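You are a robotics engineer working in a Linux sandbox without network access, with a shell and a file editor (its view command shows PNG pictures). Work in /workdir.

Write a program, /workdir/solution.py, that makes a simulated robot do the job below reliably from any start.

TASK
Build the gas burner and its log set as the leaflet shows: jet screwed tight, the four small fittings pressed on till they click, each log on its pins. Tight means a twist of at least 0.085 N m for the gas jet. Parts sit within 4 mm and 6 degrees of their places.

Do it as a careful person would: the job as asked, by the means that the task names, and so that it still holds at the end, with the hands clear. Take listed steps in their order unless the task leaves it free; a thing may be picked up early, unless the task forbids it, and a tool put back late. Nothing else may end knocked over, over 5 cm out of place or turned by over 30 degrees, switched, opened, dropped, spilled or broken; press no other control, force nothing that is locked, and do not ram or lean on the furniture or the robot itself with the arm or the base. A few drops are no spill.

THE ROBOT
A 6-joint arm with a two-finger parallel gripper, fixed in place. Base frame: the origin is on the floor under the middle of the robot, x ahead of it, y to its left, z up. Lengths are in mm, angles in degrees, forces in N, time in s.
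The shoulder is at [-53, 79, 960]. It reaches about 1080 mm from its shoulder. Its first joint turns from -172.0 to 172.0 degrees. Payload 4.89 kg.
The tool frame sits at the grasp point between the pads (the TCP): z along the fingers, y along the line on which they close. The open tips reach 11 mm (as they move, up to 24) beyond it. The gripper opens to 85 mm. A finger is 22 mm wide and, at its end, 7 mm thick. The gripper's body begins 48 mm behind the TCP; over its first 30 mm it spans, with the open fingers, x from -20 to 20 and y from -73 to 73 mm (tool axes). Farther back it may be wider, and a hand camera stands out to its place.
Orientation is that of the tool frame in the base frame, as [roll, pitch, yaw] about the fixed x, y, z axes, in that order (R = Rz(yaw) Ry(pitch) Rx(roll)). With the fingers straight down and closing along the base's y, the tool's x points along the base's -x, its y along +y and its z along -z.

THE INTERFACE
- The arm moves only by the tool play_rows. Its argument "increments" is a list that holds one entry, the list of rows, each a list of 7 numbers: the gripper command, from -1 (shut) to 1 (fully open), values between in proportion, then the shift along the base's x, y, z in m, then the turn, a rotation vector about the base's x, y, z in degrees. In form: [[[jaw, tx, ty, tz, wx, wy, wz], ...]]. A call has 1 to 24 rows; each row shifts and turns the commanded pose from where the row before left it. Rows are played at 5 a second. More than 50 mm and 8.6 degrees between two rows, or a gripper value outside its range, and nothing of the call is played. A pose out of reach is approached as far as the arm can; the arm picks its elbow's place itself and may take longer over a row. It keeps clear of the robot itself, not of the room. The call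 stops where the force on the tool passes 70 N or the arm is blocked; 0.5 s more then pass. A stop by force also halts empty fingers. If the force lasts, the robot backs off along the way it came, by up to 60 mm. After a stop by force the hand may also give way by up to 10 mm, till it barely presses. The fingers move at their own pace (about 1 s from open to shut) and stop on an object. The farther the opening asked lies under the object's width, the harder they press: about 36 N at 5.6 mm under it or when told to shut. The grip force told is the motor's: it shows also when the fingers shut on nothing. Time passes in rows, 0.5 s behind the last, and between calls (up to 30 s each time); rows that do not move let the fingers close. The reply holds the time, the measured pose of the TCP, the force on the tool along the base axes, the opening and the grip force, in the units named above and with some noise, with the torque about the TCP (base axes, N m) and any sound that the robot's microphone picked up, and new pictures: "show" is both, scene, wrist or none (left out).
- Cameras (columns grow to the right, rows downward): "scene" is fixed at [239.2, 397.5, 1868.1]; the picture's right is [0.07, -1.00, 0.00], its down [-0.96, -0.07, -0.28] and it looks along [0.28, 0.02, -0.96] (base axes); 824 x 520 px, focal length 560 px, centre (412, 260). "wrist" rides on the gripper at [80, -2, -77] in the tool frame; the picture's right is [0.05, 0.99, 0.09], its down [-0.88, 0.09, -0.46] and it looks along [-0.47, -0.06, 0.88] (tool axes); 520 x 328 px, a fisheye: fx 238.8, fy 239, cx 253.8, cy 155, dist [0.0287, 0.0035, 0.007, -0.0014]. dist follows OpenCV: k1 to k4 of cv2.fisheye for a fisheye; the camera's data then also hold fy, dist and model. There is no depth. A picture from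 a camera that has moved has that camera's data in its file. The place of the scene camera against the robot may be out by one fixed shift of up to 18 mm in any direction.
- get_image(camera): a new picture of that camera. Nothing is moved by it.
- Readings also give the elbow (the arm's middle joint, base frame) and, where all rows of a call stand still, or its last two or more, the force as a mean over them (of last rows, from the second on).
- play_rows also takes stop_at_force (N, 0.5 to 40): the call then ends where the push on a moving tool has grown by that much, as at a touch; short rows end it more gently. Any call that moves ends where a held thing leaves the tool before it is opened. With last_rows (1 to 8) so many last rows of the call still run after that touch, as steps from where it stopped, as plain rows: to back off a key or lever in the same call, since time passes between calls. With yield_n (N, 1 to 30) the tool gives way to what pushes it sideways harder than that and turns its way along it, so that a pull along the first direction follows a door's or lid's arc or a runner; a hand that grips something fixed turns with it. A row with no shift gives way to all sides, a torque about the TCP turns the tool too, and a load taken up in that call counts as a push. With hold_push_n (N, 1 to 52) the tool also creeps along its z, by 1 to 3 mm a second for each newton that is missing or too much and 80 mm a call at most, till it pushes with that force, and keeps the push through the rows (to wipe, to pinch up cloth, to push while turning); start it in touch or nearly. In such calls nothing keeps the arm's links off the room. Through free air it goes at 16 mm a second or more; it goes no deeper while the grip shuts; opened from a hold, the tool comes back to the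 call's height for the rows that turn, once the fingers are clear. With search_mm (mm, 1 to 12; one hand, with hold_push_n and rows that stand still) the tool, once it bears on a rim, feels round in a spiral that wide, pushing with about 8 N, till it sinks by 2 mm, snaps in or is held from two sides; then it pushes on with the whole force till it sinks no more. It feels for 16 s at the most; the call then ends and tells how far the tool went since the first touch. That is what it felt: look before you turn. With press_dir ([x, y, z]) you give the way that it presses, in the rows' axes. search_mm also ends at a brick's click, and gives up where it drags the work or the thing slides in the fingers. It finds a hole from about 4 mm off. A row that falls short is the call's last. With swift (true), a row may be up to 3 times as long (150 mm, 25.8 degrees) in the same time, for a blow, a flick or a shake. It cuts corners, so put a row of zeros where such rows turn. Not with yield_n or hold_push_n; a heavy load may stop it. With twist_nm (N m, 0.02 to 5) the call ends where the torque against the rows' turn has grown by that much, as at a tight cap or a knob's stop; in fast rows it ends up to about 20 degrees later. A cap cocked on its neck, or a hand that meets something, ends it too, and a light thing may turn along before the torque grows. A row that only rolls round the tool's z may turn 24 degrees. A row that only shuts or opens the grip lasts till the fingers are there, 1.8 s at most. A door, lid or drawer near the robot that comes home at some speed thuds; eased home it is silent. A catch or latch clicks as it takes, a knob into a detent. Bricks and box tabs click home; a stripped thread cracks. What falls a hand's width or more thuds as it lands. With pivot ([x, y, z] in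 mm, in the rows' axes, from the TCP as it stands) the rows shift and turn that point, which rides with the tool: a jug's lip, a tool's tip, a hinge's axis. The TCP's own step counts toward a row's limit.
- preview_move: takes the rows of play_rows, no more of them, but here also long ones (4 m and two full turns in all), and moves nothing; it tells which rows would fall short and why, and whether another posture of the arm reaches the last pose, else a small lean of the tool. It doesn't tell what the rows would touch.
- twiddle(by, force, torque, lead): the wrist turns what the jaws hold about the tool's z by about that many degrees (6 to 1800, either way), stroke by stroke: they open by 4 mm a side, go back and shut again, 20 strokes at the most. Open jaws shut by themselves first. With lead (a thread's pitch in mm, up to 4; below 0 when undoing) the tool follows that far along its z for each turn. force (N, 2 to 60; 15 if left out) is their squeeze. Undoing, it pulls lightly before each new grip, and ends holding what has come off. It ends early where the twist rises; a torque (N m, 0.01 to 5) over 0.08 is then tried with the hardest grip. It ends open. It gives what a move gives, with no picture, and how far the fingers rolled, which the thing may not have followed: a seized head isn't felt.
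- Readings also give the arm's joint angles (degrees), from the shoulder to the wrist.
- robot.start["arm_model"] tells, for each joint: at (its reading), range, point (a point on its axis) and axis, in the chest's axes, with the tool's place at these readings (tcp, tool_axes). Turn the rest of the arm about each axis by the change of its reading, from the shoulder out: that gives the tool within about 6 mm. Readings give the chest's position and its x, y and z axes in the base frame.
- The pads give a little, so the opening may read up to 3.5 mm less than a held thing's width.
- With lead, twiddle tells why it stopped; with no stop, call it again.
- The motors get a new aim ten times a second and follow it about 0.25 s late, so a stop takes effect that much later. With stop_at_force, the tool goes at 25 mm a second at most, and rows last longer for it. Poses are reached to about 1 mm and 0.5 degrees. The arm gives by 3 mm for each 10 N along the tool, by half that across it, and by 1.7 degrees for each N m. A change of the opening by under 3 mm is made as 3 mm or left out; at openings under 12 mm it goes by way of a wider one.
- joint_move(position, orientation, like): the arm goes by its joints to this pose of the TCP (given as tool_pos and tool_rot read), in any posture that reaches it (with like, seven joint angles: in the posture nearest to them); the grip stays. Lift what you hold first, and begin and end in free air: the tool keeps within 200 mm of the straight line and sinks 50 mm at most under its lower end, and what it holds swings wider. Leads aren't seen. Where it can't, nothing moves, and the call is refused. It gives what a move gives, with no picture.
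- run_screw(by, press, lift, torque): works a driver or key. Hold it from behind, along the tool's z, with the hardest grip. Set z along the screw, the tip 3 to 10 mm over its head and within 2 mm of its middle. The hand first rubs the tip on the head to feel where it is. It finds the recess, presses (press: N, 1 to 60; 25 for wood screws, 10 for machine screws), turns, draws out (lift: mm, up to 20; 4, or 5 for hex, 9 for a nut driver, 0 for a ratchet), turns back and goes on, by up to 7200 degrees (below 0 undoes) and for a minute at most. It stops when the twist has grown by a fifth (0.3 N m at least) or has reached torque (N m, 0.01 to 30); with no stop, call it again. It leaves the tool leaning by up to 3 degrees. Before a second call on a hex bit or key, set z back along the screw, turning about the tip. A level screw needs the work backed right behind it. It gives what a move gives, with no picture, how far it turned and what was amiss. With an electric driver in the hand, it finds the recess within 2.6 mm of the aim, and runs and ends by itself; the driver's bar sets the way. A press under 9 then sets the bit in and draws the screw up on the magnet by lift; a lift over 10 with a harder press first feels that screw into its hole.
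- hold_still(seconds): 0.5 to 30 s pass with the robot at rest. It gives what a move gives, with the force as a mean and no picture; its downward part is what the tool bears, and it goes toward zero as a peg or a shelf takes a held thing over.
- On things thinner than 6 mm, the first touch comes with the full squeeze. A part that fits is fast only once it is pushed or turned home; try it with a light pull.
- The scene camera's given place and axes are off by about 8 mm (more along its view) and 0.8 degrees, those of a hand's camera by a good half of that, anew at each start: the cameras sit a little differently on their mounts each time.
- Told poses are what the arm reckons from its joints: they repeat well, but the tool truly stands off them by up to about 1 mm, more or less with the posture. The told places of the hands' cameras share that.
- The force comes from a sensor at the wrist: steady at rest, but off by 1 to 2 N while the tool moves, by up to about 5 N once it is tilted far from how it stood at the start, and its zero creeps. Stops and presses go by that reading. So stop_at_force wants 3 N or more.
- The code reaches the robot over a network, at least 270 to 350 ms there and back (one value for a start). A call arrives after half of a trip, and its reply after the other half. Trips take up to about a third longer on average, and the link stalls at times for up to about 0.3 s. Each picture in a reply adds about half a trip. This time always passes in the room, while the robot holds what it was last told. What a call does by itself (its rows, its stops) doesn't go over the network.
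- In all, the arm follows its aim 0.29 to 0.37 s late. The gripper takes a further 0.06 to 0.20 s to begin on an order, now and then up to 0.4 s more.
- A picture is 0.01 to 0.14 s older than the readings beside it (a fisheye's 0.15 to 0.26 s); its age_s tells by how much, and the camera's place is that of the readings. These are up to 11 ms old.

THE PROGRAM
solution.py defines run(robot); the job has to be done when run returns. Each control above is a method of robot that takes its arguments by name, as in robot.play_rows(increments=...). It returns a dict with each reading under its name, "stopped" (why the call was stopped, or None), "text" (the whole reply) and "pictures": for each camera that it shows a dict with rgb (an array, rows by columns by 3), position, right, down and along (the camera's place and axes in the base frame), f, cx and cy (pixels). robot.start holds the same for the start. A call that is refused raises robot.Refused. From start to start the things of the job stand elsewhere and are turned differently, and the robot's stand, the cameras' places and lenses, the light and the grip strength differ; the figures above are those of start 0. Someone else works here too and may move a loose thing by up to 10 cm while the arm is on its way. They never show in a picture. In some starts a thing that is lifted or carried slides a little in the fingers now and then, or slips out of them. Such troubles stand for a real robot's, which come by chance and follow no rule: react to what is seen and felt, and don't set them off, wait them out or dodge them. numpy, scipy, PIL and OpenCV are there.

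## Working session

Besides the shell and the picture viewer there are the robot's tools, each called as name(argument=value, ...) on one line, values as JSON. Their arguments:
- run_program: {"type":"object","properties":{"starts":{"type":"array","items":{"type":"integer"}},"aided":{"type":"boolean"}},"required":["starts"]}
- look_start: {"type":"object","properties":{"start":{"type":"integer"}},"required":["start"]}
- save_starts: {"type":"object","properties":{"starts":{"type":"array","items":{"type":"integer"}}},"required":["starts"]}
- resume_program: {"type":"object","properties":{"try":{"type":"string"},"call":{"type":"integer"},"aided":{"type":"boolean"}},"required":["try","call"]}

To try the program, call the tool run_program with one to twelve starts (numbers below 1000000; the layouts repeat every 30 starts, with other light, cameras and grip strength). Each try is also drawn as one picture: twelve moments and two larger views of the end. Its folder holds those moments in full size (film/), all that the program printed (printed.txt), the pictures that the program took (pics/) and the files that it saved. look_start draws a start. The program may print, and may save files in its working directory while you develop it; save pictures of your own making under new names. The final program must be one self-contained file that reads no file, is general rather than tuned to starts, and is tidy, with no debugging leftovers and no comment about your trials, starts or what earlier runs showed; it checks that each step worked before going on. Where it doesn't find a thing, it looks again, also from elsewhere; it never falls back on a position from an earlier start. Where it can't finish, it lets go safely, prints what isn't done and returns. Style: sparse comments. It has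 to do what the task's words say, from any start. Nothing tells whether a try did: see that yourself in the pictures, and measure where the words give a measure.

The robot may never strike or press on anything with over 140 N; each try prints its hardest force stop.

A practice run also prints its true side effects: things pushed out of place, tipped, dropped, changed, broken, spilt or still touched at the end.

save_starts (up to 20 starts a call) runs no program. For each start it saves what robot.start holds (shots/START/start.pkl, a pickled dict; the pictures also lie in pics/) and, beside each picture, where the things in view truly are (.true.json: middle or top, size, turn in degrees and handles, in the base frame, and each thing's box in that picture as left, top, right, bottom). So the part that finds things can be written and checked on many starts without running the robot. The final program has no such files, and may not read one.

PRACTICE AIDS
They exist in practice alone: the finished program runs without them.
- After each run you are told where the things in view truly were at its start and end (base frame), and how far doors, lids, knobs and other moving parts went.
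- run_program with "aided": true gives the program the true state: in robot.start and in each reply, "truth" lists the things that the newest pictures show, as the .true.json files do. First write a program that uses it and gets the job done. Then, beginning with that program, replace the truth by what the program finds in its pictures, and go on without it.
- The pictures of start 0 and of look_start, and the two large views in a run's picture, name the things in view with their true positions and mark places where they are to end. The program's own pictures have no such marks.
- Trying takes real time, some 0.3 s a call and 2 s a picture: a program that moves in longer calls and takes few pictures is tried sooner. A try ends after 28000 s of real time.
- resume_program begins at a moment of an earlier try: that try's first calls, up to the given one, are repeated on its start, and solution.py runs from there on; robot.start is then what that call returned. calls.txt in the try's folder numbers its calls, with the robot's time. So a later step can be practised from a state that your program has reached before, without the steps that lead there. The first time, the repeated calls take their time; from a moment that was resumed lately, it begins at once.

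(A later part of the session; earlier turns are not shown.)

```bash
cd /workdir && cat dev/src/03_vision.py dev/src/04_finding.py
```

```text
# ---------------------------------------------------------------- pictures and outline fitting

class View:
    """A picture, its camera, and the hand as it stood when it was taken."""

    def __init__(self, picture, tool=None, width=85):
        self.rgb = picture['rgb']
        U, _, Vt = np.linalg.svd(np.array([picture['right'], picture['down'], picture['along']]).T)
        self.told = self.T = pose(picture['position'], U @ Vt)
        self.f = np.array([picture['f'], picture.get('fy', picture['f'])])
        self.c = np.array([picture['cx'], picture['cy']])
        self.k = picture['dist'] if picture.get('model') == 'fisheye' else None
        self.tool = tool
        self.hand = [] if tool is None else [(hand_shape(round(width)), tool)]
        r, g, b = cv2.split(self.rgb.astype(np.float32))
        self.channels = cv2.GaussianBlur(np.dstack([(r + g + b) / 3, 1.2 * (r - g), (r + g) / 2 - b]),
                                         (0, 0), 0.5)
        r, g, b = cv2.split(np.log(cv2.GaussianBlur(self.rgb.astype(np.float32), (0, 0), 0.7) + 12))
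        self.shades = np.dstack([(r + g + b) / 3, r - g, g - b])
        self.chances, self.covers = {}, {}

    def again(self, mount):
        """The same picture, with a better value for the camera's error."""
        self.T, self.covers = self.told @ mount, {}
        return self

    def bulge(self, angle):
        a = angle * angle
        return 1 + a * (self.k[0] + a * (self.k[1] + a * (self.k[2] + a * self.k[3])))

    def pixels(self, local):
        if self.k is None:
            return local[..., :2] / np.maximum(local[..., 2:], 1e-3) * self.f + self.c
        r = np.hypot(local[..., 0], local[..., 1]) + 1e-9
        angle = np.minimum(np.arctan2(r, local[..., 2]), 1.5)
        return local[..., :2] * (angle * self.bulge(angle) / r)[..., None] * self.f + self.c

    def project(self, points):
        return self.pixels(apply(inverse(self.T), points))

    def rays(self, uv):
        m = (np.asarray(uv, float) - self.c) / self.f
        if self.k is None:
            return unit(np.concatenate([m, np.ones_like(m[..., :1])], -1)) @ self.T[:3, :3].T
        r = angle = norm(m, axis=-1, keepdims=True) + 1e-9
        for _ in range(6):
            angle = r / self.bulge(angle)
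        return np.concatenate([m * np.sin(angle) / r, np.cos(angle)], -1) @ self.T[:3, :3].T

    def inside(self, uv, margin=5):
        rows, cols = self.rgb.shape[:2]
        ok = (uv >= margin).all(-1) & (uv[..., 0] < cols - 1 - margin) & (uv[..., 1] < rows - 1 - margin)
        if self.k is not None:
            ok &= norm(uv - (cols / 2, rows / 2), axis=-1) < 0.52 * cols
        return ok

    def mask(self, scene=()):
        """One where neither the hand nor the scene is in the picture, at half size."""
        if not self.covers:
            rows, cols = self.rgb.shape[:2]
            uv = np.dstack(np.meshgrid(np.arange(0, cols, 2), np.arange(0, rows, 2)))
            self.covers = {'frame': self.inside(uv, 3), 'rays': self.rays(uv).reshape(-1, 3) @ self.T[:3, :3]}
        free = self.covers['frame'].copy()
        for shape, T in (*self.hand, *scene):
            key = shape, T.tobytes()
            if key not in self.covers:
                self.covers[key] = cast([(shape, inverse(self.T) @ T)], np.zeros(3), self.covers['rays']) < 0
            free &= self.covers[key].reshape(free.shape)
        return np.float32(free)

    def shades_at(self, points):
        uv = self.project(points)
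        return sample(self.shades, uv[None])[0][sample(self.mask(), uv[None] / 2)[0] > 0.99]


def sample(image, uv, mode=cv2.INTER_LINEAR):
    uv = np.asarray(uv, np.float32)
    return cv2.remap(image, uv[..., 0], uv[..., 1], mode, borderMode=cv2.BORDER_REPLICATE)


def passes(rays, centre, radius):
    along = rays @ centre
    return (centre @ centre - along ** 2 < radius ** 2) & (along > -radius)


def cast(scene, origin, rays):
    """Index of the first solid that each ray meets, or -1."""
    nearest, first, k = np.full(len(rays), np.inf), np.full(len(rays), -1), 0
    for shape, T in scene:
        o = (origin - T[:3, 3]) @ T[:3, :3]
        near = np.nonzero(passes(rays, apply(T, shape.middle) - origin, shape.radius))[0]
        d = rays[near] @ T[:3, :3]
        for solid in shape.solids:
            close = passes(d, solid.middle - o, solid.radius) if len(near) else near
            if close.any():
                i, slope = near[close], d[close] @ solid.planes[:, :3].T
                t = -(solid.planes[:, :3] @ o + solid.planes[:, 3]) / np.where(slope == 0, 1e-9, slope)
                enter = np.where(slope < 0, t, -np.inf).max(1)
                leave = np.where(slope >= 0, t, np.inf).min(1)
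                hit = (enter < leave) & (enter > 0) & (enter < nearest[i])
                nearest[i[hit]], first[i[hit]] = enter[hit], k
            k += 1
    return first


def outline(view, shape, T, others=()):
    """Visible outline of a shape: points in its own frame, their pixels, outward normals and solids."""
    eye = apply(inverse(T), view.T[:3, 3])
    rows = [np.zeros((0, 7))]
    for k, solid in enumerate(shape.solids):
        if solid.radius * view.f[0] < 1.9 * norm(solid.middle - eye):
            continue
        d = unit(solid.points - eye)
        ahead = unit(d.mean(0))
        if (d @ ahead).min() < 0.05:
            continue
        side = unit(np.cross(ahead, (0.3, 0.5, 0.81)))
        flat = np.c_[d @ side, d @ np.cross(ahead, side)] / (d @ ahead)[:, None]
        i = cv2.convexHull(np.float32(flat * 1000), returnPoints=False)[:, 0]
        j = np.roll(i, -1)
        length = norm(d[i] - d[j], axis=1) * view.f[0] + 1e-9
        ends = np.r_[0, np.cumsum(length)]
        step = 1.5 if ends[-1] < 300 else 4.0
        at = np.arange(step / 2, ends[-1], step)
        e = np.searchsorted(ends, at, side='right') - 1
        a, b = solid.points[i[e]], solid.points[j[e]]
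        t = (at - ends[e]) / length[e]
        wa, wb = (1 - t) * norm(b - eye, axis=1), t * norm(a - eye, axis=1)
        out = unit(np.cross(a - eye, b - eye))
        out *= -np.sign(out @ ahead)[:, None]
        rows.append(np.c_[a + (b - a) * (wb / (wa + wb))[:, None], out, np.full(len(e), k)])
    rows = np.vstack(rows)
    points, out, origin = apply(T, rows[:, :3]), rows[:, 3:6] @ T[:3, :3].T, view.T[:3, 3]
    uv, rays = view.project(points), unit(points - origin)
    scene = [(shape, T), *others, *view.hand]
    tones = np.array([s.tone for part, _ in scene for s in part.solids] + ['table'])
    inner = cast(scene, origin, unit(rays - out * 0.5 / view.f[0]))
    outer = cast(scene, origin, unit(rays + out / view.f[0]))
    ok = view.inside(uv) & (inner == rows[:, 6]) & (tones[inner] != tones[outer]) & (tones[outer] != 'hand')
    normals = unit(view.project(points + 0.1 * out) - uv)
    return rows[ok, :3], uv[ok], normals[ok], [shape.solids[k] for k in inner[ok]]


def find_edges(view, uv, normals, hole, reach):
    """Offset along each normal of the likeliest edge, and its contrast."""
    steps = np.arange(-reach - 1.5, reach + 1.6, 0.5)
    profile = sample(view.channels, uv[:, None] + normals[:, None] * steps[:, None], cv2.INTER_CUBIC)
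    change = profile[:, 3:] - profile[:, :-3]
    contrast = norm(change, axis=2)
    contrast[hole] = np.maximum(change[hole, :, 0], 0) * 60 / (profile[hole, :, 0].max(1, keepdims=True) + 10)
    at = (steps[3:] + steps[:-3]) / 2
    mid = contrast[:, 1:-1]
    worth = mid * (mid >= contrast[:, :-2]) * (mid > contrast[:, 2:]) * np.exp(-0.6 * (at[1:-1] / reach) ** 2)
    row, j = np.arange(len(uv)), worth.argmax(1) + 1
    a, b, c = contrast[row, j - 1], contrast[row, j], contrast[row, j + 1]
    found = worth.max(1) > 0
    offset = at[j] + 0.25 * (a - c) / np.minimum(a - 2 * b + c, -1e-6)
    return np.where(found, offset, reach), np.where(found, b, 0)


def fit_outline(place, spread, shape, views, others=(), reaches=(5, 3, 2, 1.5)):
    """Adjusts parameters x until the shape's outline lies on the edges in the pictures.

    place(x, view) gives the camera's and the shape's pose; spread tells how far x may stray from zero.
    Returns x and the share of the outline that lies on an edge.
    """
    spread = np.array(spread, float)
    x, agree = np.zeros(len(spread)), 0.0
    for reach in reaches:
        marks = []
        for view in views:
            view.T, T = place(x, view)
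            points, uv, normals, solids = outline(view, shape, T, others)
            if len(points):
                offset, contrast = find_edges(view, uv, normals, np.array([s.tone == 'hole' for s in solids]), reach)
                marks.append((view, points, uv + normals * offset[:, None], normals,
                              np.clip((contrast - 4) / 25, 0, 1), [s.trust for s in solids]))
        if not marks:
            return x, 0.0

        def misses(y):
            out = []
            for view, points, target, normals, *_ in marks:
                camera, T = place(y, view)
                out.append(((view.pixels(apply(inverse(camera) @ T, points)) - target) * normals).sum(1))
            return np.concatenate(out)

        weight, trust = [np.concatenate([m[k] for m in marks]) for k in (4, 5)]
        miss = misses(x)
        slope = np.array([misses(x + 0.01 * e) - miss for e in np.eye(len(x))]).T / 0.01
        step = np.zeros(len(x))
        for scale in np.geomspace(reach / 2, max(0.35, reach / 6), 8):
            w = weight * trust ** min(1, 2 / reach) / (1 + ((miss + slope @ step) / scale) ** 2)
            step = -np.linalg.solve(slope.T @ (slope * w[:, None]) + np.diag(spread ** -2),
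                                    slope.T @ (w * miss) + x / spread ** 2)
        x = x + step
        agree = np.average((abs(miss + slope @ step) * trust ** 0.4 < 0.8) & (weight > 0.15), weights=trust)
    return x, agree


def fit_pose(shape, T, views, spread, others=(), axes=np.eye(3), reaches=(5, 3, 2, 1.5), about=None, starts=()):
    """Refines a pose, also from other starts; spread limits its shifts and turns along the given axes."""
    frame = pose(apply(T, shape.middle) if about is None else about, axes)
    best = T, -1.0
    for start in (np.zeros(6), *starts):
        local = twist(start) @ inverse(frame) @ T
        x, agree = fit_outline(lambda y, view: (view.T, frame @ twist(y) @ local),
                               spread, shape, views, others, reaches)
        if agree > best[1] + 0.05:
            best = frame @ twist(x) @ local, agree
    return best


def calibrate(pan, views, mount, others=(), reaches=(9, 7, 5, 4, 3, 2, 1.5, 1.5)):
    """Finds the pan's pose together with the error of the hand camera's told place."""
    def place(x, view):
        return view.told @ mount @ twist(x[4:]), pan @ pose(x[:3], rz(x[3]))

    x, agree = fit_outline(place, [20, 20, 20, 5, 4, 4, 7, 0.6, 0.6, 0.6],
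                           SHAPES['burner pan'], views, others, reaches)
    return pan @ pose(x[:3], rz(x[3])), mount @ twist(x[4:]), agree


# ---------------------------------------------------------------- finding things

# Mean and spread of log brightness against the table, and of log red/green and green/blue against the pan.
TONES = {
    'white': ((0.28, 0.03, 0.07), (0.22, 0.03, 0.04)),
    'shine': ((0.06, 0.01, 0.04), (0.22, 0.025, 0.035)),
    'paper': ((-0.05, 0.03, 0.08), (0.35, 0.03, 0.045)),
    'ash': ((-0.40, 0.07, 0.09), (0.25, 0.035, 0.045)),
    'pan': ((-0.55, 0.0, 0.0), (0.17, 0.02, 0.025)),
    'iron': ((-1.0, 0.04, 0.05), (0.22, 0.04, 0.06)),
    'oak': ((-0.79, 0.27, 0.30), (0.24, 0.05, 0.10)),
    'wood': ((-0.15, 0.23, 0.30), (0.22, 0.05, 0.11)),
    'brass': ((-0.50, 0.26, 0.72), (0.36, 0.08, 0.22)),
    'copper': ((-0.59, 0.55, 0.57), (0.34, 0.12, 0.22)),
    'red': ((-0.59, 0.96, 0.09), (0.25, 0.16, 0.20)),
}


class Palette:
    """Tells the kit's materials from the table, in the light and colour cast of this camera."""

    def __init__(self, pan, views):
        around = np.stack(np.meshgrid(np.arange(-190, 191, 5.0), np.arange(-140, 141, 5.0), [DECK]), -1)
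        beyond = np.maximum(abs(around[..., 0]) - 155, abs(around[..., 1]) - 107)
        deck, table = [np.median(np.vstack([v.shades_at(apply(pan, around[zone])) for v in views]), axis=0)
                       for zone in (beyond < -10, beyond > 20)]
        self.neutral, self.table = deck * (0, 1, 1), (table - deck) * (0, 1, 1)
        self.level = table[0]

    def chance(self, view, tone):
        """Per pixel, how likely it shows this material (or the table)."""
        if not view.chances:
            shades = view.shades - np.float32(self.neutral)
            plain = shades[::2, ::2][view.mask() > 0]
            plain = plain[(abs(plain[:, 1:] - self.table[1:]) < (0.035, 0.05)).all(1), 0]
            shades[..., 0] -= np.percentile(plain, 60) if len(plain) > 800 else self.level

            def density(mean, spread):
                d = ((shades - np.float32(mean)) / np.float32(spread)) ** 2 @ np.ones(3, np.float32)
                return (1 + d / 12) ** -7.5 / np.float32(np.prod(spread))

            table = density(self.table, (0.15, 0.02, 0.032)) \
                + 0.1 * density(self.table - (0.35, 0, 0), (0.2, 0.028, 0.05))
            kinds = {name: 0.3 * density(*TONES[name]) for name in TONES}
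            kit = sum(kinds.values())
            view.chances = {name: np.float16(own / (0.9 * own + 0.1 * kit + table + 0.5)) for name, own in kinds.items()}
            view.chances['table'] = np.float16(table / (table + kit + 0.5))
        return np.float32(view.chances[tone])


class Chart:
    """A level grid over a convex area, onto which pictures are laid."""

    def __init__(self, area, step, margin=0):
        low, high = area.min(0) - margin, area.max(0) + margin + step
        self.xy = np.dstack(np.meshgrid(np.arange(low[0], high[0], step), np.arange(low[1], high[1], step)))
        self.within = cv2.fillConvexPoly(np.zeros(self.xy.shape[:2], np.uint8), np.int32((area - low) / step), 1) > 0
        self.step = step

    def lay(self, views, images, masks, height):
        """The mean of the images on the plane at this height; zero where none sees it."""
        rows, cols = self.within.shape
        coarse = np.dstack(np.meshgrid(np.arange(-2.5, cols + 6, 4), np.arange(-2.5, rows + 6, 4)))
        points = np.dstack([self.xy[0, 0] + coarse * self.step, np.full(coarse.shape[:2], height)])
        total, weights = 0, 0.02
        for view, image, mask in zip(views, images, masks):
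            found = np.dstack([view.project(points), unit(points - view.T[:3, 3])[..., 2] ** 4])
            found = cv2.resize(np.float32(found), None, fx=4, fy=4)[4:4 + rows, 4:4 + cols]
            weight = sample(mask, found[..., :2] / 2) * found[..., 2]
            total = total + np.atleast_3d(sample(image, found[..., :2])) * weight[..., None]
            weights = weights + weight
        return total / weights[..., None]

    def peaks(self, score, count, apart):
        score = np.where(self.within, score, -9)
        for _ in range(count):
            at = np.unravel_index(score.argmax(), score.shape)
            yield at, score[at]
            score[norm(self.xy - self.xy[at], axis=2) < apart] = -9


def disc(centre, radius):
    return np.array([centre[:2] + radius * heading(a)[:2] for a in range(0, 360, 30)])


def resting(name, R):
    """The pose of a part that is turned by R, lies on the plane z = 0 and has its middle over the origin."""
    shape = SHAPES[name]
    return pose([*-(R @ shape.middle)[:2], -(shape.points @ R.T)[:, 2].min()], R)


LIES = {
    'gas jet': [np.eye(3), ry(90)],
    'igniter button': [np.eye(3), ry(90), ry(180)],
    'pilot hood': [ry(89), np.eye(3)],
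    'spark electrode': [ry(90), np.eye(3)],
    'flame sensor': [ry(101), np.eye(3)],
}


@lru_cache(None)
def stencils(name, way, step):
    """Height of a part's widest section, and for each yaw that section and the rim round it."""
    shape, lie = SHAPES[name].core(), resting(name, LIES.get(name, [np.eye(3)])[way])
    n = int((norm(apply(lie, shape.points)[:, :2], axis=1).max() * 1.12 + 12) / step)
    grid = np.dstack(np.meshgrid(*[np.arange(-n, n + 1) * step] * 2))

    def section(T, height):
        return shape.holds(apply(inverse(T), np.dstack([grid, np.full(grid.shape[:2], height)])))

    heights = np.arange(1.5, 54, 2)
    areas = np.array([section(lie, h).sum() for h in heights])
    height = heights[areas > 0.98 * areas.max()].mean()
    upright = abs(lie[2, 2]) > 0.9
    span = 360 if name in LIES or name == 'burner bar' else 180
    if name in LIES and upright:
        span = 1
    out = []
    for yaw in np.arange(0, span, 15 if name in LIES else 5):
        inside = section(pose(R=rz(yaw)) @ lie, height)
        away = cv2.distanceTransform(np.uint8(~inside), cv2.DIST_L2, 5) * step
        depth = cv2.distanceTransform(np.uint8(inside), cv2.DIST_L2, 5).max() * step
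        rim = (away > 3 + 0.06 * depth) & (away < 10 + 0.2 * depth)
        out.append((pose(R=rz(yaw)) @ lie, np.float32(inside / inside.sum()), np.float32(rim / rim.sum())))
    return height, out


def match(chart, name, way, floor, layer):
    """Candidate poses of a part; layer(height) tells where it looks like the part and like its surroundings."""
    height, turns = stencils(name, way, chart.step)
    like, unlike = cv2.split(layer(floor + height))
    best, which = np.full(like.shape, -9, np.float32), np.zeros(like.shape, int)
    for k, (_, inside, rim) in enumerate(turns):
        score = cv2.filter2D(like, -1, inside, borderType=0) + cv2.filter2D(unlike, -1, rim, borderType=0)
        which[score > best] = k
        best = np.maximum(best, score)
    for at, score in chart.peaks(best, 3, max(12, 0.3 * SHAPES[name].radius)):
        yield shifted(turns[which[at]][0], [*chart.xy[at], floor]), score


def find_pan(views, centre):
    """The pan's pose and the camera's error, from a dark grey oblong on a light, warm ground."""
    chart, images = Chart(disc(centre, 450), 6, 150), []
    for view in views:
        warm = view.shades @ np.float32([1, 1.5, 1.5])
        warm = np.clip(warm - np.percentile(warm[::2, ::2][view.mask() > 0], 70), -1, 0)
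        images.append(np.dstack([-warm, warm]))
    masks = [v.mask() for v in views]
    found = []
    for T, _ in match(chart, 'burner pan', 0, centre[2], lambda z: chart.lay(views, images, masks, z)):
        for flip in (0, 180):
            found.append(calibrate(T @ pose(R=rz(flip)), views, np.eye(4)))
    return max(found, key=lambda f: f[2])


class Table:
    """The table top's height and outline, and the wall along its far edge."""

    def __init__(self, pan, views, palette):
        self.height, chart = pan[2, 3], Chart(disc(pan[:3, 3], 950), 5)
        bare = chart.lay(views, [palette.chance(v, 'table') for v in views], [v.mask() for v in views], self.height)
        solid = cv2.morphologyEx(np.uint8(bare[..., 0] > 0.7), cv2.MORPH_OPEN, np.ones((5, 5)))
        _, labels, stats, _ = cv2.connectedComponentsWithStats(cv2.dilate(solid, np.ones((9, 9))))
        top = (labels == 1 + stats[1:, 4].argmax()) & (solid > 0)
        self.area = cv2.convexHull(np.float32(chart.xy[top]))[:, 0]
        a, b, c, _ = cv2.boxPoints(cv2.minAreaRect(self.area))
        back = unit(min(a - b, c - b, key=norm))
        back *= np.sign(back @ ((a + c) / 2 - SHOULDER[:2]))
        self.wall = np.r_[back, 0], (self.area @ back).max()

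    def inset(self, thing):
        points = apply(thing.T, list(itertools.product(*thing.shape.box.T)))
        return min(cv2.pointPolygonTest(self.area, (float(x), float(y)), True) for x, y, _ in points)


def patches(name, views, palette, table, others):
    """Candidate poses of a large thing, from the patch that it hides of the table top."""
    chart = Chart(table.area, 5, 60)
    images = [1 - 2 * palette.chance(v, 'table') for v in views]
    hidden = chart.lay(views, images, [v.mask(others) for v in views], table.height)[..., 0] * chart.within
    return [T for T, _ in match(chart, name, 0, table.height, lambda z: np.dstack([hidden, -hidden]))]


def find_leaflet(pan, views, palette, table):
    found = []
    for T in patches('leaflet', views, palette, table, [(pan.shape, pan.T)]):
        thing = Thing('leaflet', T)
        if T[:3, 1] @ (thing.middle() - SHOULDER) < 0:
            thing.spin(180)
        found.append((thing, settle(thing, views, (), 20, (9, 6, 4, 3, 2, 1.5))))
    return max(found, key=lambda f: f[1])[0]


def settle(thing, views, others=(), spread=6.0, reaches=(4, 3, 2, 1.5), shifts=()):
    """Refines the pose of a thing that lies still; returns the share of its outline that agrees."""
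    tipping = (3, 4, 1.5) if thing.name == 'burner bar' and len(views) > 1 else (0.05, 0.05, 0.05)
    thing.T, agree = fit_pose(thing.shape, thing.T, views, (spread, spread, *tipping, 10), others,
                              rz(bearing(thing.T[:3, 0])), reaches, starts=[(d, 0, 0, 0, 0, 0) for d in shifts])
    return agree


def find(name, views, palette, floor, area, known, ways=(0,), ground='table'):
    """The likeliest place of a part among what the known things leave uncovered, and its worth."""
    shape, others = SHAPES[name], [(t.shape, t.T) for t in known]
    chart = Chart(area, 2 if name in LIES else 3.5, shape.radius)
    floor += 2 * (name == 'burner bar')
    masks, images = [v.mask(others) for v in views], []
    for view in views:
        own, bare = palette.chance(view, shape.tone), palette.chance(view, ground)
        images.append(np.dstack([own - bare, 0.5 * bare - own]))
    reaches = (4, 3, 2, 1.5) if name in LIES else (7, 5, 3, 2, 1.5)
    shifts = () if name in LIES or len(views) > 5 else (-5, 5, -10, 10, -16, 16)
    best = None, 0
    for way in ways:
        for T, score in match(chart, name, way, floor, lambda z: chart.lay(views, images, masks, z)):
            # Upside down a part has the same outline, and is told only by its bore.
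            score *= 1.08 if T[2, 2] < -0.9 else 1
            if score < max(0.2, best[1]):
                break
            ended = name == 'burner bar' or abs(T[2, 2]) < 0.9
            for angle in (0, 180) if ended else (0, 20, 40) if name == 'gas jet' else (0,):
                thing = Thing(name, T)
                thing.spin(angle)
                worth = score * settle(thing, views, others, 6, reaches, shifts)
                best = max(best, (thing, worth), key=lambda b: b[1])
    return best
```

```bash
cd /workdir && cat dev/src/05_arm.py dev/src/06_grasps.py
```

```text
# ---------------------------------------------------------------- the arm

SHOULDER = np.array([60.0, 0.0, 960.0])
UPPER_ARM, FOREARM, SIDE_STEP, WRIST_LINK, TOOL_LENGTH = 425.0, 392.0, 134.0, 100.0, 242.0
STRETCH, FOLD = 814.0, 230.0


def posture(T):
    """Base turn, wrist radius, TCP height and the three wrist angles that give a tool pose."""
    wrist = T[:3, 3] - TOOL_LENGTH * T[:3, 2] - SHOULDER
    base = bearing(wrist) - np.degrees(np.arcsin(min(1, SIDE_STEP / norm(wrist[:2]))))
    out, left = heading(base), heading(base + 90)
    link = unit(np.cross(T[:3, 2], left))
    spin = np.degrees(np.arctan2(T[:3, 1] @ link, -T[:3, 0] @ link))
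    return np.array([base, (wrist - WRIST_LINK * link) @ out, T[2, 3],
                     np.degrees(np.arctan2(link[2], link @ out)), angle_between(T[:3, 2], left), spin])


def linkage(q):
    """Tool axes and the three wrist joints' places, from the forearm on, of a posture."""
    base, radius, height, lift, sway, spin = q
    R = rz(base) @ ry(-lift) @ rx(90 - sway) @ ry(180) @ rz(spin)
    link = rz(base) @ ry(-lift)[:, 0]
    first = SHOULDER + radius * heading(base)
    first[2] = height - TOOL_LENGTH * R[2, 2] - WRIST_LINK * link[2]
    second = first + SIDE_STEP * heading(base + 90)
    return R, np.array([first, second, second + WRIST_LINK * link])


def tool_pose(q):
    """The tool pose of a posture, drawn in as far as the arm's length asks."""
    rise = linkage(q)[1][0, 2] - SHOULDER[2]
    R, joints = linkage([q[0], min(q[1], np.sqrt(max(STRETCH ** 2 - rise ** 2, 0))), *q[2:]])
    return pose(joints[2] + TOOL_LENGTH * R[:, 2], R)


def reachable(T):
    q = posture(T)
    span = norm(linkage(q)[1][0] - SHOULDER)
    return FOLD < span <= STRETCH + 0.01 and q[1] > 150 and -108 < q[0] < 120 and abs(q[5]) < 171 \
        and abs(q[3]) < 75 and 20 < q[4] < 160


def between(A, B, step=45.0, angle=8.0):
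    """Poses along the straight way from A to B."""
    d, w = B[:3, 3] - A[:3, 3], turn_vector(B[:3, :3] @ A[:3, :3].T)
    n = max(1, int(np.ceil(max(norm(d) / step, norm(w) / angle))))
    return [pose(A[:3, 3] + d * k / n, turn(w * k / n) @ A[:3, :3]) for k in range(1, n + 1)]


def sweep(a, b):
    """Poses along the even change from one posture to another."""
    change = abs(b - a) * (14, 1, 1, 6, 6, 5.5)
    n = max(1, int(np.ceil(norm(change) / 38)))
    return [tool_pose(a + (b - a) * k / n) for k in range(1, n + 1)]


class Arm:
    def __init__(self, robot):
        self.robot, self.opening, self.mount = robot, 85.0, np.eye(4)
        self.heard, self.holding = '', 0
        self.read(robot.start)
        picture = robot.start['pictures'].get('wrist') or robot.get_image(camera='wrist')['pictures']['wrist']
        self.camera = inverse(self.T) @ View(picture).told

    def read(self, reply):
        self.T = pose(reply['tool_pos'], Rotation.from_euler('xyz', reply['tool_rot'], degrees=True).as_matrix())
        self.force, self.torque = np.array(reply['ft_force']), np.array(reply['ft_torque'])
        self.width = reply['width']
        self.heard += str(reply.get('heard', ''))
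        if self.holding and (self.width < self.holding - 5 or 'left the tool' in str(reply['stopped'])):
            self.holding = 0
            raise Trouble('the part slipped out of the fingers')
        return reply['stopped']

    def play(self, steps, **options):
        """Plays steps of shift and turn; returns why the arm stopped early, if it did."""
        jaw = float(np.clip(self.opening / 42.5 - 1, -1, 1))
        rows = [[jaw, *(float(v) / 1000 for v in s[:3]), *(float(v) for v in s[3:])] for s in steps]
        options.setdefault('show', 'none')
        for k in range(0, len(rows), 24):
            stop = self.read(self.robot.play_rows(increments=[rows[k:k + 24]], **options))
            if stop:
                return stop
        return None

    def follow(self, poses, **options):
        steps, last = [], self.T
        for target in poses:
            for T in between(last, target, 48.0, 8.4):
                steps.append([*(T[:3, 3] - last[:3, 3]), *turn_vector(T[:3, :3] @ last[:3, :3].T)])
                last = T
        return self.play(steps + [np.zeros(6)], **options)

    def line(self, T, step=20.0, **options):
        return self.follow(between(self.T, T, step, 5.0), **options)

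    def trim(self, T):
        """Takes out what is left of the error, in the whole steps that the arm resolves."""
        for _ in range(3):
            d, w = T[:3, 3] - self.T[:3, 3], turn_vector(T[:3, :3] @ self.T[:3, :3].T)
            step = np.r_[np.round(d) * (abs(d) > 0.62), np.round(2 * w) / 2 * (abs(w) > 0.3)]
            if not step.any():
                return
            n = int(max(norm(d) / 10, norm(w) / 3)) + 1
            self.play([step / n] * n + [np.zeros(6)])

    def slide(self, d, step, force=None):
        """A straight shift that ends early at a touch of the given force."""
        n = max(1, int(np.ceil(norm(d) / step - 1e-6)))
        options = {'stop_at_force': force} if force else {}
        return self.play([np.r_[np.asarray(d) / n, 0, 0, 0]] * n, **options)

    def jaws(self, opening):
        self.opening = opening
        return self.play([np.zeros(6)] * 3)

    def look(self):
        picture = self.robot.get_image(camera='wrist')['pictures']['wrist']
        return View(picture, self.T, self.width).again(self.mount)

    def aimed(self, target, distance, R):
        """The tool pose with axes R whose camera looks at the target."""
        return pose(target - R @ (self.camera[:3, 3] + distance * self.camera[:3, 2]), R)


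def backed(T, distance):
    return shifted(T, -distance * T[:3, 2])


def raised(T, height):
    return tool_pose(posture(shifted(T, height * UP)))


def hand_axes(side, pitch=0.0):
    """Fingers down with the camera toward the given bearing, then swung toward that side."""
    return rz(side) @ rx(180) @ ry(pitch)


# ---------------------------------------------------------------- clearance

def box_gap(boxes, points):
    """Least signed distance of the points from any of the boxes."""
    d = abs(points[:, None] - boxes.mean(1)) - (boxes[:, 1] - boxes[:, 0]) / 2
    return (norm(np.maximum(d, 0), axis=2) + np.minimum(d.max(2), 0)).min()


CORNERS = np.array(list(itertools.product((0, 1), repeat=3)))


def corners(boxes, T):
    return apply(T, boxes[:, CORNERS, (0, 1, 2)].reshape(-1, 3))


class Room:
    """The table, the wall behind it and what stands on it."""

    FAR = 30.0

    def __init__(self, table, things):
        self.table, self.things = table, things

    def bounds_gap(self, points, floor=True):
        gap = self.table.wall[1] - (points @ self.table.wall[0]).max()
        return min(gap, points[:, 2].min() - self.table.height) if floor else gap

    def gap(self, boxes, T, floor=True):
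        points, back = corners(boxes, T), inverse(T)
        gap = min(self.FAR, self.bounds_gap(points, floor))
        for thing in self.things:
            if gap < 0:
                break
            if box_gap(boxes, apply(back, thing.middle())[None]) - thing.shape.radius > gap:
                continue
            skin = apply(back @ thing.T, thing.shape.skin())
            skin = skin[((skin > boxes[:, 0].min(0) - gap) & (skin < boxes[:, 1].max(0) + gap)).all(1)]
            if len(skin):
                gap = min(gap, box_gap(boxes, skin))
            if gap < 4 and thing.shape.holds(apply(inverse(thing.T), points)).any():
                gap = min(gap, -1)
        return gap

    def arm_gap(self, T):
        first, second, third = linkage(posture(T))[1]
        inward = unit(SHOULDER - first)
        balls = np.array([first, second, third, (first + second) / 2, (second + third) / 2,
                          first + 90 * inward, first + 180 * inward])
        gap = min(self.FAR, self.bounds_gap(balls) - 65)
        for thing in self.things:
            if norm(balls - thing.middle(), axis=1).min() - thing.shape.radius - 65 < gap:
                skin = apply(thing.T, thing.shape.skin()[::3])
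                gap = min(gap, norm(skin[:, None] - balls, axis=2).min() - 65)
        return gap

    def finger_gap(self, T, width):
        return self.gap(hand_boxes(round(width))[:4], T, floor=False)

    def body_gap(self, T, width):
        return min(self.gap(hand_boxes(round(width))[4:], T), self.arm_gap(T))

    def hand_gap(self, T, width):
        return min(self.gap(hand_boxes(round(width)), T), self.arm_gap(T))


# ---------------------------------------------------------------- grasps

# Width between the pads, the point to hold, and how far below it the fingertips may reach.
Hold = namedtuple('Hold', 'width contact depth')
HOLDS = {
    'gas jet': Hold(18, (0, 0, 8), 6),
    'igniter button': Hold(23.6, (0, 0, 11), 8.5),
    'pilot hood': Hold(16.8, (0, 0, 9.5), 7),
    'spark electrode': Hold(16.8, (0, 0, 10.5), 7),
    'flame sensor': Hold(16.6, (0, 0, 9), 7),
    'burner bar': Hold(25.6, (40, 0, 15), 7),
    'grate bar': Hold(17.4, (0, 0, 51), 8),
    'oak log': Hold(46, (0, 0, 14.6), 11),
    'ash log': Hold(40, (0, 0, 15), 11),
    'birch log': Hold(28.6, (0, 0, 10.8), 8),
    'charred log': Hold(28.8, (0, 0, 10.8), 8),
}
Grasp = namedtuple('Grasp', 'cost T opening')
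Plan = namedtuple('Plan', 'cost grasp seat')


def pad_pose(contact, R, along, depth, width, opening, floor):
    """The tool pose with axes R whose pads straddle a line through the contact, centred on it."""
    down = unit(R[:, 2] - (R[:, 2] @ along) * along)
    lean = R[:, 2] @ along
    slope = max(abs(lean), 1e-3) / (R[:, 2] @ down)
    corner = np.array([11 * np.sign(R[:, 0] @ down), 0, tip_reach(width)])
    if abs(lean) < 1e-3:
        corner[0] = 0

    def placed(h):
        span = -h * slope + min(h / slope, 22 / (R[:, 2] @ down) - h * slope)
        return pose(contact + h * down - along * np.sign(lean) * (abs(lean) >= 1e-3) * span / 2 - R @ corner, R)

    lowest = min(corners(hand_boxes(round(w))[:4], placed(depth))[:, 2].min() for w in (width, opening))
    depth += min(0, lowest - floor) / -down[2]
    return placed(depth), depth


def grasps(thing, floor, rolls=(0,)):
    """Ways to take a part as it lies, the handiest first."""
    hold, T = HOLDS[thing.name], thing.T
    floor += DECK * (apply(T, thing.shape.points)[:, 2].min() > floor + DECK - 4)
    small = thing.name in LIES
    upright = small and abs(T[2, 2]) > 0.8
    pitches = (0, 15, -15, 25, -25, 35, -35, 40, -40, 45, -45, 50, -50, 55, -55, 60, -60)
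    if upright:
        lines = [heading(bearing(T[:3, 0]) + a) for a in range(30, 390, 60 if thing.name == 'gas jet' else 20)]
    else:
        lines = [sign * T[:3, 2 if small else 0] for sign in (1, -1)]
    shifts = (0,) if small else (0, -12, 12, -25, 25, -40, 40)
    out = []
    for along, pitch, shift, roll, margin in itertools.product(lines, pitches, shifts, rolls, (7, 4)):
        across = unit(np.cross(along, UP))
        R = np.array([along, across, np.cross(along, across)]).T @ rx(roll) @ ry(pitch)
        contact, opening = apply(T, hold.contact) + shift * along, hold.width + 2 * margin
        for _ in range(3):
            grasp, depth = pad_pose(contact, R, along, hold.depth + abs(pitch) / 15, hold.width, opening, floor + 1.8)
            if not small or upright or R[:, 2] @ T[:3, 2] > -0.3:
                break
            # The fingertips must not reach far past the foot of a part that is to be stood up.
            contact = contact - T[:3, 2] * (2.5 + corners(hand_boxes(round(hold.width))[:2], inverse(T) @ grasp)[:, 2].min())
        if depth > 3:
            cost = abs(pitch) / 15 + abs(shift) / 8 + abs(roll) / 4 + (7 - margin) / 2
            out.append(Grasp(cost + max(0, 6 - depth), grasp, opening))
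    return sorted(out, key=lambda g: g.cost)


def tightness(room, poses, opening):
    """A cost for how close the hand comes to things at these poses; infinite where it cannot go."""
    cost = 0
    for T in poses:
        body = room.body_gap(T, opening) if reachable(T) else 0
        finger = room.finger_gap(T, opening) if body > 5 else 0
        if finger < 1:
            return np.inf
        cost = max(cost, max(0, 16 - body) / 3 + max(0, 4 - finger) * 1.5)
    return cost


def awkwardness(T):
    """A cost for setting a part down with the hand at this pose."""
    if not reachable(T):
        return np.inf
    q = posture(T)
    return abs(q[3]) / 20 + abs(q[4] - 90) / 20 + max(0, abs(q[5]) - 130) / 10 + 8 * max(0, -T[2, 0])


def setting(room, name, held, seats, limit):
    """The cost and number of the handiest seat for a part that is held so."""
    best = limit, None
    for cost, k in sorted((awkwardness(seat @ held), k) for k, seat in enumerate(seats)):
        if cost >= best[0]:
            break
        there, T = Room(room.table, room.things + [Thing(name, seats[k])]), seats[k] @ held
        cost += tightness(there, [T, shifted(T, 25 * UP)], HOLDS[name].width + 9)
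        best = min(best, (cost, k), key=lambda b: b[0])
    return best


def plan(room, thing, seats, options, limit=30, settings=None):
    """The best of the grasps that serve both to take the part and to put it on one of the seats."""
    rest = Room(room.table, [t for t in room.things if t is not thing])
    best, settings, most = None, {} if settings is None else settings, limit
    for k, grasp in enumerate(options):
        if grasp.cost + settings.get(k, [0])[0] >= limit or not reachable(grasp.T):
            continue
        held = inverse(thing.T) @ grasp.T
        if any(seat[2, :3] @ held[:3, 2] < -0.4 for seat in seats):
            cost = grasp.cost + tightness(room, [backed(grasp.T, d) for d in (0, 20, 40)], grasp.opening)
            if cost < limit and k not in settings:
                settings[k] = setting(rest, thing.name, held, seats, most - grasp.cost)
            if cost < limit and settings[k][1] is not None and cost + settings[k][0] < limit:
                limit = cost + settings[k][0]
                best = Plan(limit, grasp, seats[settings[k][1]])
    return best


def raking(room, thing):
    """The pose in which the shut fingers hook behind a part, and the pull that brings it nearer."""
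    skin, tip, best = apply(thing.T, thing.shape.skin()), tip_reach(0), (np.inf, None)
    inset = min(40, room.table.inset(thing) - 5)
    arms = [0] if thing.name in LIES else np.array([-0.6, 0.6, -0.3, 0.3]) * thing.shape.radius
    for arm, veer in itertools.product(arms, (0, 10, -10, 20, -20, 35, -35)):
        spot = apply(thing.T, HOLDS[thing.name].contact) + arm * thing.T[:3, 0]
        out = heading(bearing(spot - SHOULDER) + veer)
        lane = skin[abs((skin - spot) @ np.cross(out, UP)) < 12]
        stops = (Thing(thing.name, shifted(thing.T, -d * out)) for d in range(20, 90, 10))
        free = len(list(itertools.takewhile(
            lambda t: room.gap(t.shape.boxes, t.T, False) > 3 and room.table.inset(t) > inset, stops)))
        for lean, lap, camera in itertools.product(range(10, 60, 5), (16, 10, 6), (1, -1)):
            cost = lean / 10 + abs(veer) / 15 - lap / 3 - free - abs(arm) / 15
            if not free or cost >= best[0]:
                continue
            R = hand_axes(bearing(camera * out), camera * lean)
            back = camera * R[:, 0]
            touch = lane[(lane @ back).argmax()]
            touch = touch + 2.5 * back - ((touch - spot) @ R[:, 1]) * R[:, 1]
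            lap = min(lap, (touch[2] - room.table.height - 2.5) / -R[2, 2])
            T, pull = pose(touch + 11 * back + (lap - tip) * R[:, 2], R), -10 * (free + 1) * out
            cost += tightness(room, [T, backed(T, 40), shifted(T, pull / 2), shifted(T, pull)], 0)
            best = min(best, (cost, (T, pull)), key=lambda b: b[0])
    return best[1]
```

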